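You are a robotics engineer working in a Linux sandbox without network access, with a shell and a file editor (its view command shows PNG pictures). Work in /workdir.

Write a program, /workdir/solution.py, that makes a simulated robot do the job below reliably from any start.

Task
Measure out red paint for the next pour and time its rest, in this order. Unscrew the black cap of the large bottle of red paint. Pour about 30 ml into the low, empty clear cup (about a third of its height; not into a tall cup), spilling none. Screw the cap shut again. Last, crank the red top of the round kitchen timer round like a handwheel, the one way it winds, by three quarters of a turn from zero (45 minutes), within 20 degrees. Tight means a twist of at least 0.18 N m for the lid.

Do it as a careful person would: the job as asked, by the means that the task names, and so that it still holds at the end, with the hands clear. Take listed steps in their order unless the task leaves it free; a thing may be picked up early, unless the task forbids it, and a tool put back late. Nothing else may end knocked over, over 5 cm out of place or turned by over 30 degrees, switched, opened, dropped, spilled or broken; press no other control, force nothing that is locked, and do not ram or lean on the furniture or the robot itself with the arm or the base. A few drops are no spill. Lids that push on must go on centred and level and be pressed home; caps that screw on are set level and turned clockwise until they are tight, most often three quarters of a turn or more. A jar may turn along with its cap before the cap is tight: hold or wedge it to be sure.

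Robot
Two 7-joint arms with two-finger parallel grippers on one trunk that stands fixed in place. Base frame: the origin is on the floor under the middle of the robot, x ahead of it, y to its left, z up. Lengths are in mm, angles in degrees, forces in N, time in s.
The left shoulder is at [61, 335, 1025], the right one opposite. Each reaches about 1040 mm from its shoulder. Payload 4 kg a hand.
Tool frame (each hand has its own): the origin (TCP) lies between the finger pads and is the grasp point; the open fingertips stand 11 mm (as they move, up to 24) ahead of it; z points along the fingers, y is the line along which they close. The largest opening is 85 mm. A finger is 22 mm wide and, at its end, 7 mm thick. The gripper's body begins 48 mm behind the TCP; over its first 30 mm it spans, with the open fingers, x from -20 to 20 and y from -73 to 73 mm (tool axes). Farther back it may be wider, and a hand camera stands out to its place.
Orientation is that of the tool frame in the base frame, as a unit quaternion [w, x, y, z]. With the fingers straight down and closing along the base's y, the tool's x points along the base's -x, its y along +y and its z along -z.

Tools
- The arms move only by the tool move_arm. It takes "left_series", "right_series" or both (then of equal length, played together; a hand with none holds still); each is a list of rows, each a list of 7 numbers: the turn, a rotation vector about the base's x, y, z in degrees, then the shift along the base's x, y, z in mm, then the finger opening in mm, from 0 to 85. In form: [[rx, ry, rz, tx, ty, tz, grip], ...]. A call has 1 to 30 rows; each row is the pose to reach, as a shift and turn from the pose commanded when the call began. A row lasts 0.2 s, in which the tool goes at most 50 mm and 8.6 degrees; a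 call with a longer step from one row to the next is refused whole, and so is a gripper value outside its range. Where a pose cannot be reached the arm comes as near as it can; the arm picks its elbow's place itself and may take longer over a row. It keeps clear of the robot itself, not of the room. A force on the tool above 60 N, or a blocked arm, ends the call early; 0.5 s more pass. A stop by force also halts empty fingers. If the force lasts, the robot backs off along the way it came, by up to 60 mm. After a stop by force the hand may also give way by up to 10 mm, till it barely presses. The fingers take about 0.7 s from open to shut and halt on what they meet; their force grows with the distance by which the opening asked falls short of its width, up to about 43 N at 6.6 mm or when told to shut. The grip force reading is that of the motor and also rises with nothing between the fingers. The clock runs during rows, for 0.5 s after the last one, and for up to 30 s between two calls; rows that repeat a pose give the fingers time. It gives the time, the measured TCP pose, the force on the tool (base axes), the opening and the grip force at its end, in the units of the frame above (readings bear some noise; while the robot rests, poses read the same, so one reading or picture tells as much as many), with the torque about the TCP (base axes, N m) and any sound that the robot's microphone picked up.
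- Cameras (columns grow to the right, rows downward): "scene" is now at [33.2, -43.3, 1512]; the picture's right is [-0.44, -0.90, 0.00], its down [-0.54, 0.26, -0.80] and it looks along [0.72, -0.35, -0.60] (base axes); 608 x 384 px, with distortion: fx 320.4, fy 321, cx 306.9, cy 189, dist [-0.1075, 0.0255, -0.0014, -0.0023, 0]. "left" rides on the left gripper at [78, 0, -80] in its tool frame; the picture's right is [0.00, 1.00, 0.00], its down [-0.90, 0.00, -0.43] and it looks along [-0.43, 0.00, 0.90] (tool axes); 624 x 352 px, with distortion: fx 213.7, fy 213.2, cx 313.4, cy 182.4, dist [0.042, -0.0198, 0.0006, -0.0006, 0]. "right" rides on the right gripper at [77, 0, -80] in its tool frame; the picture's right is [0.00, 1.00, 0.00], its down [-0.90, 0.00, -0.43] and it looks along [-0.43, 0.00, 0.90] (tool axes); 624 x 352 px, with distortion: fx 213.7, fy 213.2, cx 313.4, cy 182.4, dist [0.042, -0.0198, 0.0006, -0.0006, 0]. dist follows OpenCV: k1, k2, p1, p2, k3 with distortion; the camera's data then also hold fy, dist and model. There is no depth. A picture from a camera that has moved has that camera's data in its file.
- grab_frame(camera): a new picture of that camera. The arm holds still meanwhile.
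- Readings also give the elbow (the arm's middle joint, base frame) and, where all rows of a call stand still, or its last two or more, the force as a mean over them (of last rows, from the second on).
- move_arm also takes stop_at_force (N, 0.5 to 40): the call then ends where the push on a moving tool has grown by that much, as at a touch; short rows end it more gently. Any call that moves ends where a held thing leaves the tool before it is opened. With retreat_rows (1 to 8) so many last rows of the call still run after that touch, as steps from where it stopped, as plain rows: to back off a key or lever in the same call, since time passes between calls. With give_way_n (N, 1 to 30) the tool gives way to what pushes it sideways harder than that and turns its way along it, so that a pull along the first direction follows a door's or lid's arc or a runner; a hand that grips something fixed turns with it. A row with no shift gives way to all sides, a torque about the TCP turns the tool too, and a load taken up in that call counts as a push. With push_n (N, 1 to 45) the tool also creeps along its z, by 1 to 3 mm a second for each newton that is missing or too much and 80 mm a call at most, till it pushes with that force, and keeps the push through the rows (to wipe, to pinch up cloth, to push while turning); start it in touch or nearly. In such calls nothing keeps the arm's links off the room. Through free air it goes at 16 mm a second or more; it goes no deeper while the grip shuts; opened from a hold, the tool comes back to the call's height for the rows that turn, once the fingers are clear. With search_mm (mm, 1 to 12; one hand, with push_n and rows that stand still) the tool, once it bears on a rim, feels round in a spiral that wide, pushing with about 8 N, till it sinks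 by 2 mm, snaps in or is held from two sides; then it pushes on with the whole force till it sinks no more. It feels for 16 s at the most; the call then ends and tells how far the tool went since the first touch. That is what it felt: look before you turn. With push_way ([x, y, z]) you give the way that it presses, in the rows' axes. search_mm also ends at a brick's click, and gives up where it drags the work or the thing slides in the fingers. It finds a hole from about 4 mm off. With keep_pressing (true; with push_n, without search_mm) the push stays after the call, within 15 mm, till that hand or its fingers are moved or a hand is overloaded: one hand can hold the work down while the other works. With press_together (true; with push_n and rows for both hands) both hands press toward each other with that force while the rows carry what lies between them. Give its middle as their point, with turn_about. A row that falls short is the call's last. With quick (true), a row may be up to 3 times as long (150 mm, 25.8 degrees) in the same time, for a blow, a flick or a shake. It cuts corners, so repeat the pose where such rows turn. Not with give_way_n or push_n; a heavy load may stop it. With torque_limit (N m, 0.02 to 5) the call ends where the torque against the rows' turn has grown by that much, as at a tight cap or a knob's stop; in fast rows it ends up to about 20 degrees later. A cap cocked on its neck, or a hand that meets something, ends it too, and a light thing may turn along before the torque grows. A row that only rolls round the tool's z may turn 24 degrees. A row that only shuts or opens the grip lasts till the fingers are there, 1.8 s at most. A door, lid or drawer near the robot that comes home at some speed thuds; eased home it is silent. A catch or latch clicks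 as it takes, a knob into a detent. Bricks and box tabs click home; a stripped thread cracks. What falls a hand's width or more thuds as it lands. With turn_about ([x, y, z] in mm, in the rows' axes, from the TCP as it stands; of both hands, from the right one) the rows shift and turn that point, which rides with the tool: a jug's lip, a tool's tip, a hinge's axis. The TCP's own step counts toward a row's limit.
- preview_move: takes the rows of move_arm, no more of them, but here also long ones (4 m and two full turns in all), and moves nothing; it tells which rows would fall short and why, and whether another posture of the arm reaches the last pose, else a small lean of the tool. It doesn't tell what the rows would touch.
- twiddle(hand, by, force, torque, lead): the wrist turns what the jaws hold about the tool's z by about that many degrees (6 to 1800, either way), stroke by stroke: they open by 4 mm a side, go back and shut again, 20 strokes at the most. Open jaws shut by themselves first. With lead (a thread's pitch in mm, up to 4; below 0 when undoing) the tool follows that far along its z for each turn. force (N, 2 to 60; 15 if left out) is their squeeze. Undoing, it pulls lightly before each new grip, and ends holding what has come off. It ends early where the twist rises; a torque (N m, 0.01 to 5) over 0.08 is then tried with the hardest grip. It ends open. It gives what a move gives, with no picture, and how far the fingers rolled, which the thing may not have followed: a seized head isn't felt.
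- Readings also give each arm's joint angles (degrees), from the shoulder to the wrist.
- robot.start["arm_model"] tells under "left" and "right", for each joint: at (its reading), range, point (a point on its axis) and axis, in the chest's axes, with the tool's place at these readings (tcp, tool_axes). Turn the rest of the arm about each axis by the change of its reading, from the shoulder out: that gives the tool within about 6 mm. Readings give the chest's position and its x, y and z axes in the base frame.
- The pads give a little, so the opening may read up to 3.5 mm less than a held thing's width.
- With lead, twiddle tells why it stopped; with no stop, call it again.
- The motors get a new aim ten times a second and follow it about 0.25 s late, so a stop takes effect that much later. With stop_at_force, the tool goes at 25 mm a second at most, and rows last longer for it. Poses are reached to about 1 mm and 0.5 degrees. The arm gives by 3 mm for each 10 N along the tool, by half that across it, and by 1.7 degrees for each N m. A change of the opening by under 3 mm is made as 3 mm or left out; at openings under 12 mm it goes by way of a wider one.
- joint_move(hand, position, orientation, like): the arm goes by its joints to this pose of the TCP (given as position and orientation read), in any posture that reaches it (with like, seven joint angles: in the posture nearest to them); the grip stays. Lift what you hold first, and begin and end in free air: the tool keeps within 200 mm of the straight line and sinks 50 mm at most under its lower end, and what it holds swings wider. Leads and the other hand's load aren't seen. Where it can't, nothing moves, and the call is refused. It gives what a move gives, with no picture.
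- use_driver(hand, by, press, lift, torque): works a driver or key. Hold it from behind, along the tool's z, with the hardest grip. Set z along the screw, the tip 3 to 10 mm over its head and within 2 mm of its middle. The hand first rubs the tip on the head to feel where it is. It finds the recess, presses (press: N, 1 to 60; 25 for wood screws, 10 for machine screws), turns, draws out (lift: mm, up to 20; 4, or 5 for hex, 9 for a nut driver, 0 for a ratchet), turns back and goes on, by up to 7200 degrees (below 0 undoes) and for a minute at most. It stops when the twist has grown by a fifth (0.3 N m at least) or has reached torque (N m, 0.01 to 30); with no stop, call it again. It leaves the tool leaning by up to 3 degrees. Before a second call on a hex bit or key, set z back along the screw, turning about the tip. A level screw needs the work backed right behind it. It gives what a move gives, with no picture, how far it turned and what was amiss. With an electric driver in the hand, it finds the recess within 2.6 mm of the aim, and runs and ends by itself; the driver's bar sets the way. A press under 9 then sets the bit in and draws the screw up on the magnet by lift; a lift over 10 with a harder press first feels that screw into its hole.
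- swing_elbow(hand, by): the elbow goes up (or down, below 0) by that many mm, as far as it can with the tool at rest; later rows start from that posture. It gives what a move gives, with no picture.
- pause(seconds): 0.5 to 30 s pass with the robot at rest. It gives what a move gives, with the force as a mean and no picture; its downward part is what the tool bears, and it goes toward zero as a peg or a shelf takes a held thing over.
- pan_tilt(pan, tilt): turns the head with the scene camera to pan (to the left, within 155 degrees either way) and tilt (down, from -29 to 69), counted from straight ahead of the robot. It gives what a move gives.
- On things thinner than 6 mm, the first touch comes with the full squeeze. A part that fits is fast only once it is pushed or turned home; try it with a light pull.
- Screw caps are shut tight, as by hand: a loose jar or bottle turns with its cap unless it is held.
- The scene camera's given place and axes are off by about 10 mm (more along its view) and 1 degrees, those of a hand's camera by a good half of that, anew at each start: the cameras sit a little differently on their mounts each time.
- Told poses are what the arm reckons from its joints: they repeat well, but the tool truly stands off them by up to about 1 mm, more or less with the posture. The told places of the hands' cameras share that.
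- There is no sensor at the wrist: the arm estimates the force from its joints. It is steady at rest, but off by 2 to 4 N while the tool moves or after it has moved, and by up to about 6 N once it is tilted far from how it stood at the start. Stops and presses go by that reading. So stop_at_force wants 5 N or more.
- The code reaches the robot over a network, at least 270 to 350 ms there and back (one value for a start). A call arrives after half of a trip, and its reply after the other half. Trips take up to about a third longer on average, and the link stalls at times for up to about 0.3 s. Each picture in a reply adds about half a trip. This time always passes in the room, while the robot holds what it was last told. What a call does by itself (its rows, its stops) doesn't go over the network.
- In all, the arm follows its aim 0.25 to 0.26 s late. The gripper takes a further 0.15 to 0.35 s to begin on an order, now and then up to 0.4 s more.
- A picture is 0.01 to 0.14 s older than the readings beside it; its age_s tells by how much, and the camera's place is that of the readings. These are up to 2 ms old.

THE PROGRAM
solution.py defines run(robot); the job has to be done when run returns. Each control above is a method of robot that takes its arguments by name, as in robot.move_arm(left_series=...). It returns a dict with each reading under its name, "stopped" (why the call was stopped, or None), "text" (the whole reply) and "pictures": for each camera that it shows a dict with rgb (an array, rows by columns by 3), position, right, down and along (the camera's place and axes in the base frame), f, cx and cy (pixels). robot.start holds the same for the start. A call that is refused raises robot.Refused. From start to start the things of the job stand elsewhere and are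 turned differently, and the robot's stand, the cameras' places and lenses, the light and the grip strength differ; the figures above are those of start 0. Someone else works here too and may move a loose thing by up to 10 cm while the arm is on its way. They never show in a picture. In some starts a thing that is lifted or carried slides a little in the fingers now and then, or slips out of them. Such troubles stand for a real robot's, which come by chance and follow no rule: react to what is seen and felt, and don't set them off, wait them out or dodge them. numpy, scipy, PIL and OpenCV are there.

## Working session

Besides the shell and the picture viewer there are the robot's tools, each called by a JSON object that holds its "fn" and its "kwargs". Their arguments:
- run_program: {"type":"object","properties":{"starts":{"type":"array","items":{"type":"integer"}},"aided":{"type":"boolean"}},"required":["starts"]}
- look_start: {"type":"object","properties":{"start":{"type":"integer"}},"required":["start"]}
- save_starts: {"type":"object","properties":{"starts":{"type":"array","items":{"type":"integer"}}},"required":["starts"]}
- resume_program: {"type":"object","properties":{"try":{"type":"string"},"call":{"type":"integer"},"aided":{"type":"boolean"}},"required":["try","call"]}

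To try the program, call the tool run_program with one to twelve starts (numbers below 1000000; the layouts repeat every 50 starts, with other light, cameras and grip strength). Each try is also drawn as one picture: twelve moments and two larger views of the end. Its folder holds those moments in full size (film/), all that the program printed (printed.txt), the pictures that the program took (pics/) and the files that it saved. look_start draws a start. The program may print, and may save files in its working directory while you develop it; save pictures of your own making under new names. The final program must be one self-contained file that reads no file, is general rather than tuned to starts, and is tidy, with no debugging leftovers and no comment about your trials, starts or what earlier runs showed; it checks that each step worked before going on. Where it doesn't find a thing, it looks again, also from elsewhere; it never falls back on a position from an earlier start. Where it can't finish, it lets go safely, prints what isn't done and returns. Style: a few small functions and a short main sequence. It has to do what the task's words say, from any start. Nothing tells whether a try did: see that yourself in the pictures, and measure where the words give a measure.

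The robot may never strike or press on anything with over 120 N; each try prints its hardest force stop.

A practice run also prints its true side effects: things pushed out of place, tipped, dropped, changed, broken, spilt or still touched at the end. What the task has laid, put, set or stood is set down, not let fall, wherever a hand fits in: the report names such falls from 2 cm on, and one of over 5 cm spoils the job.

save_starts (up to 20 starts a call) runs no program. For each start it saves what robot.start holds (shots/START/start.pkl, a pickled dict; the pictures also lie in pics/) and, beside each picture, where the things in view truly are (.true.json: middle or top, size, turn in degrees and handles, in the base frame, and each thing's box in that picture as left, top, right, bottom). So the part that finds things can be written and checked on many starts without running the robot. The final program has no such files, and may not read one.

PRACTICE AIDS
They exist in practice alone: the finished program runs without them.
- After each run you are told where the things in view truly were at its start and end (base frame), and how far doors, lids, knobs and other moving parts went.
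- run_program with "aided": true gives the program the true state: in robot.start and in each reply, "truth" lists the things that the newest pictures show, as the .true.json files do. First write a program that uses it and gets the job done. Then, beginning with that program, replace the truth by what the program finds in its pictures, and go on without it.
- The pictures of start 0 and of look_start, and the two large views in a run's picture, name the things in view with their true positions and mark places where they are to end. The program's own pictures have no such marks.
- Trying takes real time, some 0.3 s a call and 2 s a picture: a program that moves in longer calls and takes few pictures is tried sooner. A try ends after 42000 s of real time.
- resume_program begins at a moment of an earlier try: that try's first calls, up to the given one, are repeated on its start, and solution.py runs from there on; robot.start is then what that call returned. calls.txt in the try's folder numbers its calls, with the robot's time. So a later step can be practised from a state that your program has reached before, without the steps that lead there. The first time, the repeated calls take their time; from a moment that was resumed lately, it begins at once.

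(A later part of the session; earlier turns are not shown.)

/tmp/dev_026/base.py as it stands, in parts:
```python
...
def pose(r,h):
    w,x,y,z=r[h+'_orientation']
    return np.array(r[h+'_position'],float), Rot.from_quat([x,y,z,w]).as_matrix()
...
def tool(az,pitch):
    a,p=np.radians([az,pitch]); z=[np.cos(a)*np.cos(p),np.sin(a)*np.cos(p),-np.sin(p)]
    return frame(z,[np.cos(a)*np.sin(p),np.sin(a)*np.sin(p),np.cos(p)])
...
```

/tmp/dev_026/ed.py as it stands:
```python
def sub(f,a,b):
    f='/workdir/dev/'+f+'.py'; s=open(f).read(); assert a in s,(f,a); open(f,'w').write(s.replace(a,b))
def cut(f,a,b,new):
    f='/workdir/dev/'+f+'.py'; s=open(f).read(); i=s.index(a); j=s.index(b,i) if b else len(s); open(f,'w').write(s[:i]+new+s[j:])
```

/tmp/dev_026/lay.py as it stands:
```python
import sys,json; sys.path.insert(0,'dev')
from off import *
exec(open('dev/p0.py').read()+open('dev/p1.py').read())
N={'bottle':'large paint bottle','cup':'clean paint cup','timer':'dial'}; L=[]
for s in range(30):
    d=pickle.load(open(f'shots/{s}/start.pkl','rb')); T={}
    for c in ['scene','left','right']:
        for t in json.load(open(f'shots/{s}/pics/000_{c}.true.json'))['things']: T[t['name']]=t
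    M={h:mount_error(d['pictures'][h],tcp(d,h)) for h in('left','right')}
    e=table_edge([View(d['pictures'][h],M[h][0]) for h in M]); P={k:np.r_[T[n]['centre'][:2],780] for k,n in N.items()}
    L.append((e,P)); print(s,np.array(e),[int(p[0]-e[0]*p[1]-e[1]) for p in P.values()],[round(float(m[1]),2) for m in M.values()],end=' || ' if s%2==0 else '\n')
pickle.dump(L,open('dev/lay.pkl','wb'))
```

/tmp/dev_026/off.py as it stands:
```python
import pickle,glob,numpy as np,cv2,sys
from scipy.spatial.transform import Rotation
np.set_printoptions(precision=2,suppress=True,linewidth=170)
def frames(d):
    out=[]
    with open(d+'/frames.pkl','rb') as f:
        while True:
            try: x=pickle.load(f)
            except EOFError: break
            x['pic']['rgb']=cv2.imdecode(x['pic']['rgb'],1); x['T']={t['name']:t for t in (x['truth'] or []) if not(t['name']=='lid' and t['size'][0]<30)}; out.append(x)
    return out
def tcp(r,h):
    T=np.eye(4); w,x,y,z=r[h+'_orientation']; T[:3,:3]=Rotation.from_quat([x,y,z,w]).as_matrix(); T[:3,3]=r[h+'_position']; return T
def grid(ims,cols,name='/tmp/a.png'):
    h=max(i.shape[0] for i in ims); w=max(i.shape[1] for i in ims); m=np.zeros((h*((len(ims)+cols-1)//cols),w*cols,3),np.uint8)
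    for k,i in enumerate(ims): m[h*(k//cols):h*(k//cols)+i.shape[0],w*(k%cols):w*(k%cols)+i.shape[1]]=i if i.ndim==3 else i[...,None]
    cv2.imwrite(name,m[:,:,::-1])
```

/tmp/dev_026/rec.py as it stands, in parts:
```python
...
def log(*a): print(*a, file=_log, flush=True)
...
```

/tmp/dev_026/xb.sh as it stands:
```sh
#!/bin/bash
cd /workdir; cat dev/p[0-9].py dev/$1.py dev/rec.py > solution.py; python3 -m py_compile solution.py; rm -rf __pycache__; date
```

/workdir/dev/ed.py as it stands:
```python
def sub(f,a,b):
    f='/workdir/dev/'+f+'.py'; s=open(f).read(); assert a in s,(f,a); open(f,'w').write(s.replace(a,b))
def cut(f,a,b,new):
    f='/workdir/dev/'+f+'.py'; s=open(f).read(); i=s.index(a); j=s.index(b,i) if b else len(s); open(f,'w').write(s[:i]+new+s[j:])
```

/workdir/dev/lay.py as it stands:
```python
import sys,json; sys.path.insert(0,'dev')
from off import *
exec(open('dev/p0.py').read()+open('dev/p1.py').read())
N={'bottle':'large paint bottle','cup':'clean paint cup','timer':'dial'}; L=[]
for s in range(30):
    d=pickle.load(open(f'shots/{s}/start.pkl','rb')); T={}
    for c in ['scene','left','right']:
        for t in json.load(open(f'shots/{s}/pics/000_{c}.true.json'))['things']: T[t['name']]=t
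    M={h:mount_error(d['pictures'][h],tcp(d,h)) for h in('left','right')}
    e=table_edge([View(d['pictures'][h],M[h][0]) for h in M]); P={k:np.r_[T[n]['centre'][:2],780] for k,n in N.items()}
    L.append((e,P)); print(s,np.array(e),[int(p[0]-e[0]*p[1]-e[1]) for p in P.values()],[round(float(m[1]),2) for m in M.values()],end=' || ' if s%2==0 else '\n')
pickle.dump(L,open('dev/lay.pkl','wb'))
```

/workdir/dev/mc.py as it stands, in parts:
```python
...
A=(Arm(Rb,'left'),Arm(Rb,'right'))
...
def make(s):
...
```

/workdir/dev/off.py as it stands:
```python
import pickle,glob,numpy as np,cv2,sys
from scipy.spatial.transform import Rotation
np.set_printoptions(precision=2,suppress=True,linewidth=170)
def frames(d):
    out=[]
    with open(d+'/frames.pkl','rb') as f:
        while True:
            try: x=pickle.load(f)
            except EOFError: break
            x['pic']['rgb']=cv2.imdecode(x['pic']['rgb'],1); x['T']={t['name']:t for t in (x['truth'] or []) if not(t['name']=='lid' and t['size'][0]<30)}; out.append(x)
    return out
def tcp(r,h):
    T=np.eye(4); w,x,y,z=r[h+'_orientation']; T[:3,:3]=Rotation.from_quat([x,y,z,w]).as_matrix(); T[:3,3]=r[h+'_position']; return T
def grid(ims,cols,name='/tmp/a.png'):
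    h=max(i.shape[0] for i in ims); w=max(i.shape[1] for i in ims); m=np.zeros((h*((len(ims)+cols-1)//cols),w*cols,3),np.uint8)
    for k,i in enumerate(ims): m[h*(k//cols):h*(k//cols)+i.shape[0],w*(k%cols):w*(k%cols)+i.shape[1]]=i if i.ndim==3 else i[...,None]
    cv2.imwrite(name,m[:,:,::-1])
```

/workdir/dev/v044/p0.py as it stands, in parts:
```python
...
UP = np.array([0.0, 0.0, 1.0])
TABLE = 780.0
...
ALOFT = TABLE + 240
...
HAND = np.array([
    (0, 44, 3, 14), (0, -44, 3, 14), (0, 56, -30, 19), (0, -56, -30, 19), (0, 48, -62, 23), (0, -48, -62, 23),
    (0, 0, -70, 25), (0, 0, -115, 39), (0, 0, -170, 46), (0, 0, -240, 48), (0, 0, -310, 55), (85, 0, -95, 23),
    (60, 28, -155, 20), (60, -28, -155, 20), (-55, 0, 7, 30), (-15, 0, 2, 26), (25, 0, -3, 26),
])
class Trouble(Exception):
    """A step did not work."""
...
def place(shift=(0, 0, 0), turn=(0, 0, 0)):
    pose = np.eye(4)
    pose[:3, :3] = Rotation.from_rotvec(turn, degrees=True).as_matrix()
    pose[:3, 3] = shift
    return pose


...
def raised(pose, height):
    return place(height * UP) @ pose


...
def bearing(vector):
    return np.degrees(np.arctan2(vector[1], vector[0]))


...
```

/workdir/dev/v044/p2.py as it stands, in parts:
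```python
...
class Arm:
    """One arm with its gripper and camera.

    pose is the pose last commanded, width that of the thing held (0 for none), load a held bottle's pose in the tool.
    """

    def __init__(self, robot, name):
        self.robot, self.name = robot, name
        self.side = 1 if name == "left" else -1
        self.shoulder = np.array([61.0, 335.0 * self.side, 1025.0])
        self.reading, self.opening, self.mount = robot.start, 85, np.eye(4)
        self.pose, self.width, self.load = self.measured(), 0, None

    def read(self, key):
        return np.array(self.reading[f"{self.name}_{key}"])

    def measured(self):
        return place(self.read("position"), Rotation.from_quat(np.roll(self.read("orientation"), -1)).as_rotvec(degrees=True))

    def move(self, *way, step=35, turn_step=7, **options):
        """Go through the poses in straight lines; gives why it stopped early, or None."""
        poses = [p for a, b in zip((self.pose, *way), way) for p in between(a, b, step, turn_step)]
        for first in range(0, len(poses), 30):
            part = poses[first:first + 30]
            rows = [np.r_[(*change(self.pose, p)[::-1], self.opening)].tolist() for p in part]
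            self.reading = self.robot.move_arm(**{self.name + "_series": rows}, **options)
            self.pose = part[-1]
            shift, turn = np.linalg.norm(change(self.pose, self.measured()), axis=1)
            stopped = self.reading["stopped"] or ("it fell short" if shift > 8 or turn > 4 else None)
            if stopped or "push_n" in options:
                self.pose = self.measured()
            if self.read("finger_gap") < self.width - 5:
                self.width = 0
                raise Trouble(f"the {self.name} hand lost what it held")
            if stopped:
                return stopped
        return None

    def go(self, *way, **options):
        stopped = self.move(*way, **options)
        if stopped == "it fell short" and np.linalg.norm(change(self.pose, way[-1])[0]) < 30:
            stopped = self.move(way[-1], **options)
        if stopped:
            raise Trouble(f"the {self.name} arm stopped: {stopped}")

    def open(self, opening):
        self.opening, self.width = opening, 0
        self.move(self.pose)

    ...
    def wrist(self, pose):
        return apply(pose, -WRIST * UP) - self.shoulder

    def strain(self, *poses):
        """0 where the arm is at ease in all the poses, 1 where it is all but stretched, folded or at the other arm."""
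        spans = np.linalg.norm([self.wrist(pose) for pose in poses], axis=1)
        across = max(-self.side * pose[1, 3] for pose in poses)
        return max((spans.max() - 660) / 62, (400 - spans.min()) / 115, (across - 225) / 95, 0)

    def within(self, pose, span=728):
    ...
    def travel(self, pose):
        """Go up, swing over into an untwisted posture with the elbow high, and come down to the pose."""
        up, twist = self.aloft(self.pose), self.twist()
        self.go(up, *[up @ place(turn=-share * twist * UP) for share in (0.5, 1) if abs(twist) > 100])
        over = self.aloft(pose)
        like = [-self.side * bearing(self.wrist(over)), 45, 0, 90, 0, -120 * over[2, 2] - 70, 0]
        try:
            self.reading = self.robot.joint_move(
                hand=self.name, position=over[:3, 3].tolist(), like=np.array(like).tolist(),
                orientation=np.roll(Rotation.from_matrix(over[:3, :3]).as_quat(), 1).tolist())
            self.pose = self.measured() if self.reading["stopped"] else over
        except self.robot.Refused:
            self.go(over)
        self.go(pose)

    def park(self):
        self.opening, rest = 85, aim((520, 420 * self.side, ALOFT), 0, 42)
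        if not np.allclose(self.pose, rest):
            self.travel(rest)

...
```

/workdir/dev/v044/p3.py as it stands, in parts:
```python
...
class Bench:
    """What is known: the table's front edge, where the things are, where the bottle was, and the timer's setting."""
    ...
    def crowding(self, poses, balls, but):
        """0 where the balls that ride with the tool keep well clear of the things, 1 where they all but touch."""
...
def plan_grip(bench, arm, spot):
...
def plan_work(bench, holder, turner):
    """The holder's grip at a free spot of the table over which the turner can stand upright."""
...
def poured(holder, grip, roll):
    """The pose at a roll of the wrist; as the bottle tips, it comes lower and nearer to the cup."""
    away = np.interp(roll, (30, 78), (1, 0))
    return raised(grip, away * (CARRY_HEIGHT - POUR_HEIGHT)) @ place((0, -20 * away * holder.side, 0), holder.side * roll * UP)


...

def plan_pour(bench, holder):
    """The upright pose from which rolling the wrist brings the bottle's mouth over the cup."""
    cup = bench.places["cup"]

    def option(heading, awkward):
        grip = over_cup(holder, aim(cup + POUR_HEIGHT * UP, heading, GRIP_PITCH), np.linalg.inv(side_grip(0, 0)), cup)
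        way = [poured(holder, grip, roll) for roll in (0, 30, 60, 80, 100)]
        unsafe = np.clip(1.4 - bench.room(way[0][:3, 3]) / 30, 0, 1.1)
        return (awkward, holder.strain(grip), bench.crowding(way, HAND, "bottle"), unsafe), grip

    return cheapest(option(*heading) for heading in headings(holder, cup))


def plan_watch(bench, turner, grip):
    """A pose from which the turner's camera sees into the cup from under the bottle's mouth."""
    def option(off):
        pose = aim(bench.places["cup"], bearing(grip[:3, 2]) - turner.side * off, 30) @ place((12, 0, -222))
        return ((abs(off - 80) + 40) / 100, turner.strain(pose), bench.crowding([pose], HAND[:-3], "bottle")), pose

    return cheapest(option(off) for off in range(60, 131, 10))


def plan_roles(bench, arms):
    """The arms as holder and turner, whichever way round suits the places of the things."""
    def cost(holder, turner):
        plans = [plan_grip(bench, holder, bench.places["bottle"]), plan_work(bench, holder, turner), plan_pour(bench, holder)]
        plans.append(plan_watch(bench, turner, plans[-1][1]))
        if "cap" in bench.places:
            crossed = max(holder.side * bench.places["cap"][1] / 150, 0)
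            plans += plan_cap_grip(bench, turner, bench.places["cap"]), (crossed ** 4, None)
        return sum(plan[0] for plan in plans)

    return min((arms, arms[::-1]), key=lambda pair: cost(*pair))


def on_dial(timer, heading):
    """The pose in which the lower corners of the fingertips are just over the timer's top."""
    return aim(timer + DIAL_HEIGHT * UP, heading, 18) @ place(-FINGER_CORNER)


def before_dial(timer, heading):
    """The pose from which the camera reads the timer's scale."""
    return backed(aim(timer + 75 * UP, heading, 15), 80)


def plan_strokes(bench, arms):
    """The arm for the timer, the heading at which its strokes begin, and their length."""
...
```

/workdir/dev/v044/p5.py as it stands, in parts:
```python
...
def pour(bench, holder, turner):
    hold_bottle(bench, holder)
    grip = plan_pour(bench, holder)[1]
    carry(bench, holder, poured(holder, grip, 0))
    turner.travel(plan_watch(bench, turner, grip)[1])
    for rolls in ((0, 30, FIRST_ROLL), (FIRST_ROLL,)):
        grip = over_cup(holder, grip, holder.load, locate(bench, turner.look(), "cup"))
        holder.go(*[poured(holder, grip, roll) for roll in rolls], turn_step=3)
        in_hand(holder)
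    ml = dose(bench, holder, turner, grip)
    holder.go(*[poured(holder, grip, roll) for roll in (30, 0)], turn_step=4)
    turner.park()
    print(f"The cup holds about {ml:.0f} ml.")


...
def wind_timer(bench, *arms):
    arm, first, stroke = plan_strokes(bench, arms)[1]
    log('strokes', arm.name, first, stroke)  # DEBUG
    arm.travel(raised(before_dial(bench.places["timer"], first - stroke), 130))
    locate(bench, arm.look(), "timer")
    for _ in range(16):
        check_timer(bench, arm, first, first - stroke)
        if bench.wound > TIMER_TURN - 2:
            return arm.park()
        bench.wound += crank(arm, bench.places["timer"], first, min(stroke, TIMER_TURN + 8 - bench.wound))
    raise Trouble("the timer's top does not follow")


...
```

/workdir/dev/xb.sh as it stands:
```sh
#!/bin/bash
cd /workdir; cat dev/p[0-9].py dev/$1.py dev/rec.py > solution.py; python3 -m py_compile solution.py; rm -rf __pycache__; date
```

```bash
cd /workdir && sed -i 's/range(30)/range(40)/' dev/lay.py && python3 dev/lay.py | tail -5 && sed -i 's/s%30/s%40/g; s/s<30/s<40/' dev/mc.py && cat > dev/roles.py <<'E'
import sys; sys.path.insert(0,'dev')
from mc import *
def f(s):
    e,P=make(s); b=Bench(); b.edge=e; b.places=dict(P); o=f"{s} "
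    H0=plan_roles(b,A)[0]; show=False
    for H,K in (A,A[::-1]):
        g=plan_grip(b,H,P['bottle']); w=plan_work(b,H,K); p=plan_pour(b,H); wa=plan_watch(b,K,p[1])
        sp=max(np.linalg.norm(H.wrist(poured(H,p[1],r))) for r in (0,90))
        o+=f"| {H.name[0]}{'*' if H is H0 else ' '} grip {g[0]:.1f} work {w[0]:.1f} pour {p[0]:.1f} span {sp:.0f} head {bearing(p[1][:3,2]):.0f} watch {wa[0]:.1f} "
        show|= H is H0 and sp>700
    return o if show else None
if __name__=='__main__':
    for l in Pool(2).imap(f,range(int(sys.argv[1]))):
        if l: print(l,flush=True)
E
python3 dev/roles.py 120
```

```text
30 [  0.05 670.  ] [49, 143, 36] [0.71, 0.78] || 31 [ -0.1 606. ] [109, 42, 157] [0.82, 0.96]
32 [ -0.08 640.  ] [119, 223, 237] [0.76, 0.71] || 33 [  0.06 612.  ] [200, 231, 32] [0.88, 0.84]
34 [  0.1 636. ] [77, 70, 254] [0.73, 0.49] || 35 [ -0.09 654.  ] [199, 250, 247] [0.96, 0.76]
36 [ -0.05 602.  ] [97, 157, 106] [0.76, 0.8] || 37 [  0.02 682.  ] [62, 250, 67] [0.67, 0.73]
38 [  0.08 592.  ] [175, 32, 56] [0.98, 0.86] || 39 [ -0.03 620.  ] [47, 189, 101] [0.88, 0.96]
37 | l* grip 0.0 work 2.0 pour 2.0 span 724 head -12 watch 0.1 | r  grip 0.0 work 2.1 pour 0.4 span 620 head -32 watch 174.2 
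77 | l* grip 0.0 work 1.5 pour 1.3 span 708 head -16 watch 0.1 | r  grip 0.0 work 1.2 pour 0.4 span 652 head -54 watch 1130.4 
```

```bash
cd /workdir/dev && python3 - <<'E'
import pickle,numpy as np,collections
D=pickle.load(open('post.pkl','rb'))
m=collections.defaultdict(lambda:(999,))
for run,n,who,name,P,J,ex in D:
    k=(run,who.split('>')[0]+'>'+(who.split('>')+[''])[1])
    if J[3]<m[k][0]: m[k]=(J[3],n,name,J,round(np.linalg.norm(P[5]-P[1])))
by=collections.defaultdict(list)
for k,v in m.items(): by[k[1]].append((v[0],v[4],v[3][1],k[0][4:].replace('start','')))
for k,v in by.items(): print(k,sorted(v)[:4])
E
```

```text
survey> [(100, 476, 46, '75'), (100, 476, 48, '108'), (100, 476, 48, '26'), (100, 476, 48, '58')]
travel> [(40, 692, 47, '23'), (51, 666, 58, '28'), (119, 383, 27, '23'), (120, 378, 26, '28')]
> [(41, 690, 59, '23'), (42, 688, 58, '23'), (52, 663, 58, '28'), (80, 564, 23, '74')]
take> [(121, 372, 60, '23'), (121, 372, 60, '23'), (121, 373, 60, '28'), (122, 367, 60, '28')]
open> [(47, 676, 64, '23'), (47, 676, 65, '23')]
let_go>withdraw [(2, 735, 79, '75'), (16, 728, 72, '111'), (24, 720, 56, '63'), (33, 704, 81, '56')]
park>travel [(40, 692, 47, '23'), (40, 692, 47, '23')]
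close_bottle>present [(30, 712, 87, '37'), (44, 684, 80, '103'), (44, 684, 80, '53'), (47, 677, 79, '53')]
close_bottle>pick_cap [(5, 735, 82, '75'), (19, 725, 70, '56'), (19, 725, 74, '111'), (26, 717, 67, '55')]
close_bottle>seat_cap [(15, 729, 64, '55'), (26, 717, 59, '108'), (26, 717, 59, '58'), (30, 711, 57, '71')]
close_bottle> [(22, 722, 63, '55'), (25, 718, 61, '55'), (26, 717, 61, '111'), (28, 714, 60, '105')]
close_bottle><genexpr [(20, 724, 63, '55'), (23, 721, 62, '111'), (25, 718, 62, '55'), (28, 714, 60, '105')]
close_bottle>withdraw [(9, 733, 66, '55'), (14, 730, 64, '111'), (17, 727, 63, '55'), (21, 723, 61, '105')]
let_go>set_down [(77, 579, 72, '23'), (82, 558, 72, '28')]
let_go>lay_cap [(34, 703, 69, '28'), (36, 698, 84, '56'), (48, 674, 44, '74')]
let_go>stand_bottle [(47, 677, 81, '53'), (50, 668, 78, '75'), (68, 610, 82, '64'), (71, 601, 74, '63')]
open_bottle>present [(28, 714, 86, '37'), (39, 694, 84, '33'), (42, 688, 80, '53'), (42, 688, 81, '103')]
open_bottle>unscrew [(15, 729, 64, '55'), (17, 727, 62, '105'), (18, 726, 62, '55'), (28, 714, 58, '108')]
open_bottle>lay_cap [(22, 721, 72, '56'), (28, 714, 69, '55'), (29, 712, 69, '50'), (30, 710, 68, '77')]
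pour>carry [(30, 712, 87, '37'), (44, 684, 80, '103'), (44, 684, 80, '53'), (44, 684, 80, '53')]
pour>travel [(39, 692, 71, '37'), (39, 692, 72, '105'), (39, 692, 72, '55'), (39, 692, 72, '55')]
pour> [(25, 719, 89, '37'), (56, 652, 77, '71'), (59, 643, 76, '111'), (60, 641, 82, '61')]
pour>dose [(22, 723, 91, '37'), (57, 649, 77, '71'), (58, 647, 80, '111'), (61, 636, 74, '55')]
pour>park [(38, 694, 70, '37'), (39, 692, 72, '105'), (39, 692, 72, '55'), (39, 692, 72, '55')]
put_back>carry [(42, 688, 80, '53'), (42, 688, 80, '53'), (43, 685, 79, '33'), (43, 686, 80, '103')]
put_back>set_down [(40, 692, 84, '33'), (45, 681, 83, '53'), (45, 681, 84, '53'), (46, 677, 85, '52')]
put_back>withdraw [(40, 692, 84, '33'), (45, 681, 83, '53'), (45, 681, 84, '53'), (46, 677, 85, '52')]
wind_timer>travel [(68, 614, 58, '110'), (69, 611, 58, '60'), (73, 593, 56, '113'), (73, 593, 56, '63')]
wind_timer>check_timer [(60, 636, 94, '111'), (60, 636, 94, '61'), (69, 611, 72, '110'), (69, 611, 72, '60')]
wind_timer>crank [(51, 663, 93, '111'), (51, 663, 93, '61'), (59, 639, 95, '113'), (59, 644, 79, '60')]
wind_timer>park [(59, 639, 79, '111'), (60, 636, 78, '61'), (70, 602, 75, '113'), (70, 602, 76, '63')]
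survey>park [(102, 468, 29, '108'), (102, 468, 29, '26'), (102, 468, 29, '63'), (102, 468, 29, '68')]
put_back>hold_bottle [(102, 469, 67, '65')]
close_bottle>open [(37, 698, 56, '53'), (41, 690, 54, '103'), (42, 688, 53, '113'), (47, 676, 51, '110')]
pour>hold_bottle [(62, 634, 78, '54'), (72, 597, 74, '63')]
```

```bash
cd /workdir/dev && python3 - <<'E'
from ed import *
# pour heading chosen together with the watching pose
s=open('p3.py').read()
i=s.index('def plan_pour'); j=s.index('def plan_watch'); k=s.index('def plan_roles')
s=s[:i]+s[j:k]+s[i:j]+s[k:]
open('p3.py','w').write(s)
sub('p3','def plan_pour(bench, holder):','def plan_pour(bench, holder, turner):')
sub('p3','''        return (awkward, holder.strain(grip), bench.crowding(way, HAND, "bottle"), unsafe), grip
''','''        unseen = plan_watch(bench, turner, grip)[0] ** 0.25
        return (awkward, 1.2 * holder.strain(grip), bench.crowding(way, HAND, "bottle"), unsafe, unseen), grip
''')
sub('p3','''        plans = [plan_grip(bench, holder, bench.places["bottle"]), plan_work(bench, holder, turner), plan_pour(bench, holder)]
        plans.append(plan_watch(bench, turner, plans[-1][1]))
''','''        plans = [plan_grip(bench, holder, bench.places["bottle"]), plan_work(bench, holder, turner), plan_pour(bench, holder, turner)]
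''')
sub('p5','plan_pour(bench, holder)[1]','plan_pour(bench, holder, turner)[1]')
# places at which an arm was stopped are shunned; a lift that falls a little short is no reason to stay
sub('p2','''    pose is the pose last commanded, width that of the thing held (0 for none), load a held bottle's pose in the tool.
''','''    pose is the pose last commanded, width that of the thing held (0 for none), load a held bottle's pose in the tool;
    balks are the places of the wrist at which the arm has been stopped.
''')
sub('p2','''self.pose, self.width, self.load = self.measured(), 0, None''','''self.pose, self.width, self.load, self.balks = self.measured(), 0, None, []''')
sub('p2','''        """0 where the arm is at ease in all the poses, 1 where it is all but stretched, folded or at the other arm."""
        spans = np.linalg.norm([self.wrist(pose) for pose in poses], axis=1)
        across = max(-self.side * pose[1, 3] for pose in poses)
        return max((spans.max() - 660) / 62, (400 - spans.min()) / 115, (across - 225) / 95, 0)
''','''        """0 where the arm is at ease in all the poses, 1 where it is stretched, folded, at the other arm or has balked."""
        wrists = np.array([self.wrist(pose) for pose in poses])
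        spans = np.linalg.norm(wrists, axis=1)
        across = max(-self.side * pose[1, 3] for pose in poses)
        balked = [1 - np.linalg.norm(wrists - balk, axis=1).min() / 250 for balk in self.balks]
        return max((spans.max() - 660) / 62, (400 - spans.min()) / 115, (across - 225) / 95, 0, *balked)
''')
sub('p2','''        if stopped:
            raise Trouble(f"the {self.name} arm stopped: {stopped}")
''','''        if stopped:
            self.balks.append(self.wrist(self.pose))
            raise Trouble(f"the {self.name} arm stopped: {stopped}")
''')
sub('p2','''        self.go(up, *[up @ place(turn=-share * twist * UP) for share in (0.5, 1) if abs(twist) > 100])
''','''        self.move(up, *[up @ place(turn=-share * twist * UP) for share in (0.5, 1) if abs(twist) > 100])
        if self.pose[2, 3] < ALOFT - 60:
            self.go(up)
''')
E
cd ..; sed -i 's/plan_pour(b,H)/plan_pour(b,H,K)/' dev/mc.py dev/roles.py; sed -i 's/sp>700/sp>665 or H is H0 and p[0]>1/' dev/roles.py; python3 dev/roles.py 120
cat > dev/x7.py <<'E'
def run(robot):
    bench, arms = Bench(), (Arm(robot, "left"), Arm(robot, "right"))
    for arm in arms:
        arm.move(place(np.array([480, 400 * arm.side, 1080]) - arm.pose[:3, 3]) @ arm.pose)
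    for arm in arms: arm.park()
    def J(a): return str([round(float(j)) for j in a.read("joint angles")]).replace(' ', '')
    for s, t, first, stroke in [(0, (632, -212), -8.8, 70), (0, (746, -191), -2.5, 70), (1, (874, -216), 43.3, 70), (1, (700, -502), 60, 70)]:
        arm = arms[s]; timer = np.array([*t, TABLE + 130])
        for mode in ('last', 'mid', 'swing'):
            arm.park()
            arm.travel(raised(before_dial(timer, first - stroke / (1 if mode == 'last' else 2)), 0))
            o = J(arm)
            if mode == 'swing':
                arm.reading = robot.swing_elbow(hand=arm.name, by=300); o += '^' + J(arm)
            for k in range(3):
                for h in (first - stroke, first):
                    r = arm.move(raised(on_dial(timer, first - stroke / 2), 40), before_dial(timer, h))
                    if k != 1: o += ' ' + J(arm) + ('!' if r else '')
            print(arm.name, t, mode, o)
        arm.park()
E
dev/xb.sh x7
```

```text
30 | l* grip 0.0 work 1.3 pour 0.2 span 683 head -54 watch 0.1 | r  grip 0.0 work 1.9 pour 0.1 span 485 head 13 watch 0.0 
55 | l* grip 0.0 work 1.3 pour 0.1 span 669 head -35 watch 0.0 | r  grip 0.0 work 2.6 pour 0.1 span 511 head 9 watch 0.0 
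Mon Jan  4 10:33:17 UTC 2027
```

{"fn": "run_program", "kwargs": {"starts": [83], "aided": true}}

```text
start 83: the program ran to its end; ended at 496 s after 156 calls; force stops 0; side effects: none; picture: runs/049_start83/film.png
truly, at the start (base frame, mm): large paint bottle middle [830.0, 286.0, 854.0], turned 40.0 degrees; clean paint cup middle [836.0, -125.0, 802.0], turned 153.0 degrees; dial middle [632.0, -212.0, 828.0], turned to 0.0 degrees (shut 0.0, open 355.0); lid middle [830.0, 286.0, 921.0], turned 40.0 degrees; kitchen timer middle [632.0, -212.0, 797.0], turned -175.0 degrees
truly, at the end (base frame, mm): large paint bottle middle [830.0, 286.0, 854.0], turned 40.0 degrees; clean paint cup middle [836.0, -125.0, 802.0], turned 153.0 degrees; dial middle [632.0, -212.0, 828.0], turned to 0.0 degrees (shut 0.0, open 355.0); kitchen timer middle [632.0, -212.0, 797.0], turned -175.0 degrees; lid middle [830.0, 286.0, 921.0], turned 40.0 degrees
truly, parts that move: dial turns from 0 (shut) to 355 (open) degrees: 0 at the start, 0 to 0 on the way, 0 at the end
left (632, -212) last [36,50,30,89,67,-75,-51] [35,49,27,89,68,-74,-50] [34,71,-73,88,140,102,-110] [-14,70,-71,87,149,-12,-78] [34,72,-73,88,141,102,-110]
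left (632, -212) mid [28,40,-21,112,-6,-46,17] [-16,79,-84,87,40,13,41] [66,47,-3,90,-76,-59,44] [-16,78,-82,87,30,12,49] [58,48,-15,89,-72,-66,47]
left (632, -212) swing [29,40,-21,112,-6,-46,17]^[36,38,-10,112,-2,-45,8] [-16,82,-88,87,53,16,30] [68,47,0,89,-78,-58,44] [-16,79,-83,87,34,12,45] [61,48,-12,89,-73,-64,46]
left (746, -191) last [32,57,34,73,64,-73,-62] [31,57,32,72,65,-72,-62] [89,74,77,75,-8,16,-66] [23,54,15,73,75,-62,-58] [90,76,80,74,-19,18,-57]
left (746, -191) mid [35,44,-3,98,0,-37,2] [-12,88,-95,70,54,26,37] [68,54,19,74,-92,-43,54] [-13,80,-82,70,23,19,57] [55,54,-7,73,-78,-58,56]
left (746, -191) swing [36,43,-2,98,0,-36,1]^[36,43,-2,98,0,-36,1] [-12,88,-96,70,56,25,35] [68,54,19,73,-93,-44,55] [-13,80,-82,70,22,19,58] [55,54,-7,73,-78,-58,56]
right (874, -216) last [11,56,-37,81,-62,-77,57] [11,56,-36,81,-62,-76,57] [-47,77,-79,80,16,14,62] [18,52,-22,81,-69,-68,53] [-47,79,-82,80,27,15,53]
right (874, -216) mid [4,40,-5,106,-1,-41,4] [46,52,28,83,-93,-39,47] [-47,82,-86,80,41,17,42] [25,50,-9,82,-75,-61,51] [-47,79,-82,80,28,15,52]
right (874, -216) swing [4,40,-5,106,-1,-42,4]^[4,40,-5,106,-1,-42,4] [46,52,28,83,-92,-40,47] [-47,82,-86,80,41,17,42] [26,50,-7,82,-76,-60,50] [-47,79,-82,80,30,15,50]
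right (700, -502) last [-41,33,-26,135,6,-58,12] [-41,33,-25,135,6,-58,12] [-56,68,-26,46,132,-91,-69] [-22,30,-1,135,12,-60,-3] [-51,65,-8,47,117,-97,-65]
right (700, -502) mid [-17,49,49,107,70,-99,-43] [16,39,54,136,27,-71,-36] [-39,66,27,48,90,-111,-62] [-2,31,27,136,20,-64,-19] [-45,65,9,47,104,-104,-63]
right (700, -502) swing [-16,49,50,107,70,-99,-42]^[-36,41,18,106,80,-78,-37] [-1,31,28,136,20,-64,-19] [-43,65,13,47,101,-106,-62] [-2,32,27,136,20,-64,-18] [-45,65,9,47,104,-104,-62]
```

```bash
cd /workdir/dev && python3 - <<'E'
from ed import *
sub('p5','''before_dial(bench.places["timer"], first - stroke), 130))''','''before_dial(bench.places["timer"], first - stroke / 2), 130))''')
E
cat > strokes.py <<'E'
import sys; sys.path.insert(0,'dev')
from mc import *
for s in range(40):
    e,P=make(s); b=Bench(); b.edge=e; b.places=dict(P)
    c,(a,f,st)=plan_strokes(b,A); print(f"{s}:{a.name[0]} {P['timer'][:2].astype(int)} off{(f-st/2-bearing(P['timer']-a.shoulder)):.0f} st{st} c{c:.1f}",end=' | ' if s%4<3 else '\n')
E
cd ..; python3 dev/strokes.py; dev/xb.sh x2
cat > dev/tim.sh <<'E'
#!/bin/bash
for d in "$@"; do echo "== $(basename $d) $(grep ^strokes $d/log.txt | cut -c1-22) $(grep ^wound $d/log.txt | cut -d' ' -f2 | tr '\n' ' ')"; grep -E "wind_timer>(check_timer|travel)" $d/log.txt | sed -E 's/.*J=(\[[^]]*\]).*/\1/; s/ //g' | awk 'NR>=3 && NR<=7 || NR>=12 && NR<=13' | tr '\n' ' '; grep -E "crank" $d/log.txt | grep -oE "in row [0-9]+" | cut -d' ' -f3 | tr '\n' ','; grep -cE "leant" $d/log.txt; done
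E
chmod +x dev/tim.sh
```

```text
0:r [ 700 -502] off0 st70 c0.1 | 1:r [ 796 -336] off-0 st70 c0.1 | 2:r [ 874 -216] off0 st70 c0.1 | 3:r [ 780 -439] off0 st70 c0.1
4:r [ 851 -211] off-0 st70 c0.1 | 5:r [ 802 -258] off-0 st70 c0.1 | 6:l [ 665 -268] off0 st70 c0.1 | 7:r [ 812 -353] off0 st70 c0.1
8:r [ 785 -389] off-0 st70 c0.1 | 9:r [ 681 -504] off-10 st70 c0.1 | 10:l [ 810 -117] off0 st70 c0.1 | 11:r [809  50] off20 st46 c0.6
12:r [ 824 -157] off0 st70 c0.1 | 13:r [862 -23] off0 st70 c0.1 | 14:l [ 675 -106] off0 st70 c0.1 | 15:r [ 713 -407] off10 st70 c0.1
16:r [ 884 -232] off0 st70 c0.1 | 17:r [ 892 -174] off-0 st70 c0.1 | 18:r [689  26] off0 st70 c0.1 | 19:r [ 882 -308] off0 st70 c0.1
20:r [ 680 -417] off-10 st70 c0.2 | 21:r [ 879 -320] off0 st70 c0.1 | 22:r [ 884 -164] off0 st70 c0.1 | 23:r [ 778 -370] off0 st70 c0.1
24:r [ 697 -354] off10 st70 c0.2 | 25:l [ 694 -228] off0 st70 c0.1 | 26:r [ 699 -269] off-10 st70 c0.1 | 27:r [ 749 -437] off0 st70 c0.1
28:r [ 720 -463] off0 st70 c0.1 | 29:r [ 706 -442] off10 st70 c0.1 | 30:l [702 -89] off0 st70 c0.1 | 31:r [ 776 -121] off0 st70 c0.1
32:r [ 904 -328] off-0 st70 c0.1 | 33:l [ 632 -212] off0 st70 c0.1 | 34:r [ 878 -128] off0 st70 c0.1 | 35:r [ 920 -208] off-0 st70 c0.1
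36:r [ 718 -176] off0 st70 c0.1 | 37:l [ 746 -191] off0 st70 c0.1 | 38:r [ 623 -345] off-60 st46 c0.6 | 39:r [ 734 -419] off-0 st70 c0.1
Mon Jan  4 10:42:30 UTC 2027
```

{"fn": "run_program", "kwargs": {"starts": [33,37,6,10,14,25,30,18,20,26,38,24], "aided": true}}

```text
start 33: the program ran to its end; ended at 179 s after 72 calls; force stops 0; side effects: none; picture: runs/050_start33/film.png
truly, at the start (base frame, mm): large paint bottle middle [830.0, 286.0, 854.0], turned 40.0 degrees; clean paint cup middle [836.0, -125.0, 802.0], turned 153.0 degrees; dial middle [632.0, -212.0, 828.0], turned to 0.0 degrees (shut 0.0, open 355.0); kitchen timer middle [632.0, -212.0, 797.0], turned -175.0 degrees; lid middle [830.0, 286.0, 921.0], turned 40.0 degrees
truly, at the end (base frame, mm): large paint bottle middle [830.0, 286.0, 854.0], turned 40.0 degrees; clean paint cup middle [836.0, -125.0, 802.0], turned 153.0 degrees; dial middle [634.0, -217.0, 828.0], turned to 272.7 degrees (shut 0.0, open 355.0); kitchen timer middle [634.0, -217.0, 797.0], turned -174.0 degrees; lid middle [830.0, 286.0, 921.0], turned 40.0 degrees
truly, parts that move: dial turns from 0 (shut) to 355 (open) degrees: 0 at the start, 0 to 275.1 on the way, 272.7 at the end

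start 37: the program ran to its end; ended at 225 s after 86 calls; force stops 0; side effects: none; picture: runs/050_start37/film.png
truly, at the start (base frame, mm): large paint bottle middle [749.0, 248.0, 854.0], turned 117.0 degrees; clean paint cup middle [928.0, -208.0, 802.0], turned 40.0 degrees; dial middle [746.0, -191.0, 828.0], turned to 0.0 degrees (shut 0.0, open 355.0)
truly, at the end (base frame, mm): large paint bottle middle [749.0, 248.0, 854.0], turned 117.0 degrees; clean paint cup middle [928.0, -208.0, 802.0], turned 40.0 degrees; dial middle [744.0, -192.0, 828.0], turned to 269.9 degrees (shut 0.0, open 355.0); lid middle [749.0, 248.0, 921.0], turned 117.0 degrees; kitchen timer middle [744.0, -192.0, 797.0], turned -5.0 degrees
truly, parts that move: dial turns from 0 (shut) to 355 (open) degrees: 0 at the start, 0 to 272.5 on the way, 269.9 at the end

start 6: the program ran to its end; ended at 188 s after 72 calls; force stops 0; side effects: none; picture: runs/050_start6/film.png
truly, at the start (base frame, mm): large paint bottle middle [809.0, 35.0, 854.0], turned -171.0 degrees; clean paint cup middle [800.0, -67.0, 802.0], turned -53.0 degrees; dial middle [665.0, -268.0, 828.0], turned to 0.0 degrees (shut 0.0, open 355.0); kitchen timer middle [665.0, -268.0, 797.0], turned -134.0 degrees; lid middle [809.0, 35.0, 921.0], turned -171.0 degrees
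truly, at the end (base frame, mm): large paint bottle middle [809.0, 35.0, 854.0], turned -171.0 degrees; clean paint cup middle [800.0, -67.0, 802.0], turned -53.0 degrees; dial middle [665.0, -270.0, 828.0], turned to 269.9 degrees (shut 0.0, open 355.0); kitchen timer middle [665.0, -270.0, 797.0], turned -134.0 degrees
truly, parts that move: dial turns from 0 (shut) to 355 (open) degrees: 0 at the start, 0 to 272.1 on the way, 269.9 at the end

start 10: the program ran to its end; ended at 182 s after 72 calls; force stops 0; side effects: none; picture: runs/050_start10/film.png
truly, at the start (base frame, mm): large paint bottle middle [773.0, 333.0, 854.0], turned 110.0 degrees; clean paint cup middle [635.0, -138.0, 802.0], turned 47.0 degrees; dial middle [810.0, -117.0, 828.0], turned to 0.0 degrees (shut 0.0, open 355.0)
truly, at the end (base frame, mm): large paint bottle middle [773.0, 333.0, 854.0], turned 110.0 degrees; clean paint cup middle [635.0, -138.0, 802.0], turned 47.0 degrees; dial middle [811.0, -119.0, 828.0], turned to 268.8 degrees (shut 0.0, open 355.0); lid middle [773.0, 333.0, 921.0], turned 110.0 degrees
truly, parts that move: dial turns from 0 (shut) to 355 (open) degrees: 0 at the start, 0 to 271.1 on the way, 268.8 at the end

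start 14: the program ran to its end; ended at 179 s after 72 calls; force stops 0; side effects: none; picture: runs/050_start14/film.png
truly, at the start (base frame, mm): large paint bottle middle [728.0, 216.0, 854.0], turned -20.0 degrees; clean paint cup middle [867.0, 35.0, 802.0], turned -62.0 degrees; dial middle [675.0, -106.0, 828.0], turned to 0.0 degrees (shut 0.0, open 355.0); lid middle [728.0, 216.0, 921.0], turned -20.0 degrees; kitchen timer middle [675.0, -106.0, 797.0], turned 75.0 degrees
truly, at the end (base frame, mm): large paint bottle middle [728.0, 216.0, 854.0], turned -20.0 degrees; clean paint cup middle [867.0, 35.0, 802.0], turned -62.0 degrees; dial middle [676.0, -107.0, 828.0], turned to 277.0 degrees (shut 0.0, open 355.0); lid middle [728.0, 216.0, 921.0], turned -20.0 degrees; kitchen timer middle [676.0, -107.0, 797.0], turned 75.0 degrees
truly, parts that move: dial turns from 0 (shut) to 355 (open) degrees: 0 at the start, 0 to 279.2 on the way, 277 at the end

start 25: the program ran to its end; ended at 190 s after 72 calls; force stops 0; side effects: none; picture: runs/050_start25/film.png
truly, at the start (base frame, mm): large paint bottle middle [878.0, 180.0, 854.0], turned -139.0 degrees; clean paint cup middle [882.0, -265.0, 802.0], turned -44.0 degrees; dial middle [694.0, -228.0, 828.0], turned to 0.0 degrees (shut 0.0, open 355.0); kitchen timer middle [694.0, -228.0, 797.0], turned -103.0 degrees
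truly, at the end (base frame, mm): large paint bottle middle [878.0, 180.0, 854.0], turned -139.0 degrees; clean paint cup middle [882.0, -265.0, 802.0], turned -44.0 degrees; dial middle [695.0, -229.0, 828.0], turned to 268.9 degrees (shut 0.0, open 355.0); kitchen timer middle [695.0, -229.0, 797.0], turned -104.0 degrees; lid middle [878.0, 180.0, 921.0], turned -139.0 degrees
truly, parts that move: dial turns from 0 (shut) to 355 (open) degrees: 0 at the start, 0 to 271.5 on the way, 268.9 at the end

start 30: the program ran to its end; ended at 184 s after 72 calls; force stops 0; side effects: none; picture: runs/050_start30/film.png
truly, at the start (base frame, mm): large paint bottle middle [730.0, 195.0, 854.0], turned -172.0 degrees; clean paint cup middle [805.0, -162.0, 802.0], turned 130.0 degrees; dial middle [702.0, -89.0, 828.0], turned to 0.0 degrees (shut 0.0, open 355.0); kitchen timer middle [702.0, -89.0, 797.0], turned -46.0 degrees
truly, at the end (base frame, mm): large paint bottle middle [730.0, 195.0, 854.0], turned -172.0 degrees; clean paint cup middle [805.0, -162.0, 802.0], turned 130.0 degrees; dial middle [702.0, -90.0, 828.0], turned to 272.0 degrees (shut 0.0, open 355.0); lid middle [730.0, 195.0, 921.0], turned -172.0 degrees; kitchen timer middle [702.0, -90.0, 797.0], turned -47.0 degrees
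truly, parts that move: dial turns from 0 (shut) to 355 (open) degrees: 0 at the start, 0 to 274.2 on the way, 272 at the end

start 18: the program ran to its end; ended at 181 s after 72 calls; force stops 0; side effects: none; picture: runs/050_start18/film.png
truly, at the start (base frame, mm): large paint bottle middle [675.0, 293.0, 854.0], turned -156.0 degrees; clean paint cup middle [870.0, -200.0, 802.0], turned 5.0 degrees; dial middle [689.0, 26.0, 828.0], turned to 0.0 degrees (shut 0.0, open 355.0); lid middle [675.0, 293.0, 921.0], turned -156.0 degrees; kitchen timer middle [689.0, 26.0, 797.0], turned -98.0 degrees
truly, at the end (base frame, mm): large paint bottle middle [675.0, 293.0, 854.0], turned -156.0 degrees; clean paint cup middle [870.0, -200.0, 802.0], turned 5.0 degrees; dial middle [690.0, 26.0, 828.0], turned to 273.9 degrees (shut 0.0, open 355.0); lid middle [675.0, 293.0, 921.0], turned -156.0 degrees; lid middle [936.0, 419.0, 850.0], turned -70.0 degrees
truly, parts that move: dial turns from 0 (shut) to 355 (open) degrees: 0 at the start, 0 to 276 on the way, 273.9 at the end

start 20: the program ran to its end; ended at 158 s after 63 calls; force stops 0; side effects: none; picture: runs/050_start20/film.png
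truly, at the start (base frame, mm): large paint bottle middle [857.0, 133.0, 854.0], turned 146.0 degrees; clean paint cup middle [817.0, 23.0, 802.0], turned -143.0 degrees; dial middle [680.0, -417.0, 828.0], turned to 0.0 degrees (shut 0.0, open 355.0)
truly, at the end (base frame, mm): large paint bottle middle [857.0, 133.0, 854.0], turned 146.0 degrees; clean paint cup middle [817.0, 23.0, 802.0], turned -143.0 degrees; dial middle [680.0, -417.0, 828.0], turned to 271.4 degrees (shut 0.0, open 355.0); kitchen timer middle [680.0, -417.0, 797.0], turned 132.0 degrees
truly, parts that move: dial turns from 0 (shut) to 355 (open) degrees: 0 at the start, 0 to 273.6 on the way, 271.4 at the end

start 26: the program ran to its end; ended at 206 s after 86 calls; force stops 0; side effects: none; picture: runs/050_start26/film.png
truly, at the start (base frame, mm): large paint bottle middle [633.0, -23.0, 854.0], turned 80.0 degrees; clean paint cup middle [832.0, 92.0, 802.0], turned 17.0 degrees; dial middle [699.0, -269.0, 828.0], turned to 0.0 degrees (shut 0.0, open 355.0); lid middle [633.0, -23.0, 921.0], turned 80.0 degrees; kitchen timer middle [699.0, -269.0, 797.0], turned 2.0 degrees
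truly, at the end (base frame, mm): large paint bottle middle [633.0, -23.0, 854.0], turned 80.0 degrees; clean paint cup middle [832.0, 92.0, 802.0], turned 17.0 degrees; dial middle [700.0, -270.0, 828.0], turned to 269.9 degrees (shut 0.0, open 355.0); kitchen timer middle [700.0, -270.0, 797.0], turned 1.0 degrees; lid middle [633.0, -23.0, 921.0], turned 80.0 degrees
truly, parts that move: dial turns from 0 (shut) to 355 (open) degrees: 0 at the start, 0 to 271.8 on the way, 269.9 at the end

start 38: the program ran to its end; ended at 220 s after 90 calls; force stops 0; side effects: none; picture: runs/050_start38/film.png
truly, at the start (base frame, mm): large paint bottle middle [764.0, -52.0, 854.0], turned 122.0 degrees; clean paint cup middle [613.0, -158.0, 802.0], turned 14.0 degrees; dial middle [623.0, -345.0, 828.0], turned to 0.0 degrees (shut 0.0, open 355.0); kitchen timer middle [623.0, -345.0, 797.0], turned 162.0 degrees; lid middle [764.0, -52.0, 921.0], turned 122.0 degrees
truly, at the end (base frame, mm): large paint bottle middle [764.0, -52.0, 854.0], turned 122.0 degrees; clean paint cup middle [613.0, -158.0, 802.0], turned 14.0 degrees; dial middle [622.0, -346.0, 828.0], turned to 280.0 degrees (shut 0.0, open 355.0); kitchen timer middle [622.0, -346.0, 797.0], turned 161.0 degrees
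truly, parts that move: dial turns from 0 (shut) to 355 (open) degrees: 0 at the start, 0 to 282.4 on the way, 280 at the end

start 24: the program ran to its end; ended at 163 s after 63 calls; force stops 0; side effects: none; picture: runs/050_start24/film.png
truly, at the start (base frame, mm): large paint bottle middle [853.0, -10.0, 854.0], turned 102.0 degrees; clean paint cup middle [740.0, 150.0, 802.0], turned 98.0 degrees; dial middle [697.0, -354.0, 828.0], turned to 0.0 degrees (shut 0.0, open 355.0)
truly, at the end (base frame, mm): large paint bottle middle [853.0, -10.0, 854.0], turned 102.0 degrees; clean paint cup middle [740.0, 150.0, 802.0], turned 98.0 degrees; dial middle [698.0, -353.0, 828.0], turned to 271.2 degrees (shut 0.0, open 355.0); kitchen timer middle [698.0, -353.0, 797.0], turned 143.0 degrees
truly, parts that move: dial turns from 0 (shut) to 355 (open) degrees: 0 at the start, 0 to 273.5 on the way, 271.2 at the end
```

```bash
cd /workdir; dev/tim.sh $(ls -d runs/* | tail -12)
```

```text
== 050_start10 strokes left 3.7773448 1.7 66.0 129.8 195.4 261.3 270.3 
[30,44,-1,96,1,-35,0] [5,69,-11,68,83,-50,-42] [54,67,5,70,-77,-53,42] [11,68,2,68,74,-58,-44] [82,97,91,71,-50,20,-49] [30,74,43,69,49,-79,-57] [82,92,82,71,-26,16,-66] 30,30,30,30,0
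== 050_start14 strokes left -0.736605 0.0 67.6 135.0 200.6 266.0 277.8 
[20,37,-21,119,-5,-50,15] [-6,63,-25,94,80,-46,-19] [60,59,-2,96,-68,-66,25] [11,59,3,95,69,-66,-26] [66,59,8,96,-71,-58,21] [12,59,5,95,69,-67,-26] [66,59,8,96,-72,-58,22] 30,30,30,30,0
== 050_start18 strokes right 64.95534 0.1 70.3 135.1 201.4 267.7 275.6 
[14,35,-21,124,-5,-53,15] [44,60,-20,102,-62,-81,26] [-11,60,-20,100,77,-52,-16] [38,62,-28,102,-58,-86,30] [-21,65,-35,100,82,-40,-12] [24,76,-56,101,-42,-106,46] [-37,91,-76,99,44,2,49] 0
== 050_start20 strokes right 17.40838 0.0 66.8 136.6 205.8 275.7 
[-3,29,-12,140,-27,-67,10] [21,58,-11,106,-82,-81,19] [-54,58,-23,128,53,-61,15] [5,65,-37,105,-71,-102,24] [-67,66,-42,127,47,-47,30] [4,65,-37,105,-71,-102,24] [-68,67,-43,127,46,-45,31] 0
== 050_start24 strokes right 23.65527 0.0 64.5 134.0 205.0 274.3 
[4,30,-10,138,-26,-65,10] [27,58,-9,104,-81,-80,19] [-48,58,-23,125,54,-60,13] [9,65,-37,103,-69,-102,26] [-63,68,-46,125,47,-42,31] [8,66,-39,103,-68,-103,26] [-63,68,-46,125,45,-42,32] 0
== 050_start25 strokes left -6.805522 0.6 68.1 135.4 200.2 266.8 270.4 
[39,42,-4,102,0,-38,3] [13,66,-12,75,81,-51,-37] [64,65,2,77,-73,-57,37] [20,65,2,76,72,-60,-39] [72,66,18,78,-81,-46,34] [40,72,43,76,49,-83,-53] [96,91,82,78,-34,13,-58] 30,30,30,30,0
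== 050_start26 strokes right 31.05351 0.0 65.8 131.5 196.4 257.2 271.7 
[8,30,-14,137,-27,-66,13] [32,58,-13,103,-80,-82,21] [-42,59,-26,125,53,-57,14] [16,66,-38,103,-68,-103,26] [-56,69,-48,124,46,-40,33] [16,66,-39,102,-69,-102,27] [-56,69,-48,124,44,-40,35] 2,0
== 050_start30 strokes left 1.4751388 2.3 67.5 127.6 191.6 249.7 274.4 
[18,38,-21,116,-6,-48,16] [-9,65,-28,92,82,-43,-21] [57,60,-2,94,-68,-65,26] [10,60,4,93,69,-66,-28] [64,60,10,94,-72,-56,23] [10,60,3,92,70,-65,-28] [63,60,8,94,-72,-58,24] 30,30,30,30,30,0
== 050_start33 strokes left -8.765811 3.0 69.0 134.0 198.7 263.7 275.4 
[29,40,-20,113,-6,-46,16] [1,67,-32,88,85,-40,-23] [67,61,-1,90,-69,-63,29] [20,61,1,88,70,-63,-30] [74,61,10,90,-73,-55,26] [22,61,4,88,69,-65,-31] [75,62,12,89,-75,-54,26] 30,30,30,30,30,0
== 050_start37 strokes left -2.609199 0.0 64.8 129.7 193.9 258.6 273.0 
[36,43,-2,98,0,-36,1] [9,68,-13,71,83,-49,-40] [61,66,5,73,-76,-53,39] [17,67,3,72,73,-59,-42] [90,95,88,74,-49,18,-48] [38,75,49,73,45,-84,-58] [90,91,81,75,-26,14,-65] 30,30,30,30,30,0
== 050_start38 strokes right 82.23131 0.0 28.9 78.4 126.2 171.9 208.6 253.6 277.0 
[-79,87,-95,94,22,48,69] [-87,89,-72,123,35,-1,64] [-60,94,-82,57,13,83,98] [-87,90,-72,122,16,-1,83] [-60,91,-75,56,6,83,102] [-87,90,-72,123,3,-1,97] [-60,91,-74,57,5,83,103] 4,0
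== 050_start6 strokes left -10.04778 4.6 63.7 123.7 194.8 255.6 274.4 
[42,42,-4,101,-1,-38,3] [16,67,-14,74,82,-49,-38] [66,65,0,76,-72,-57,38] [24,66,1,74,73,-58,-40] [76,66,18,76,-82,-46,35] [43,72,41,75,50,-81,-53] [99,92,83,76,-35,14,-58] 30,30,30,30,0
```

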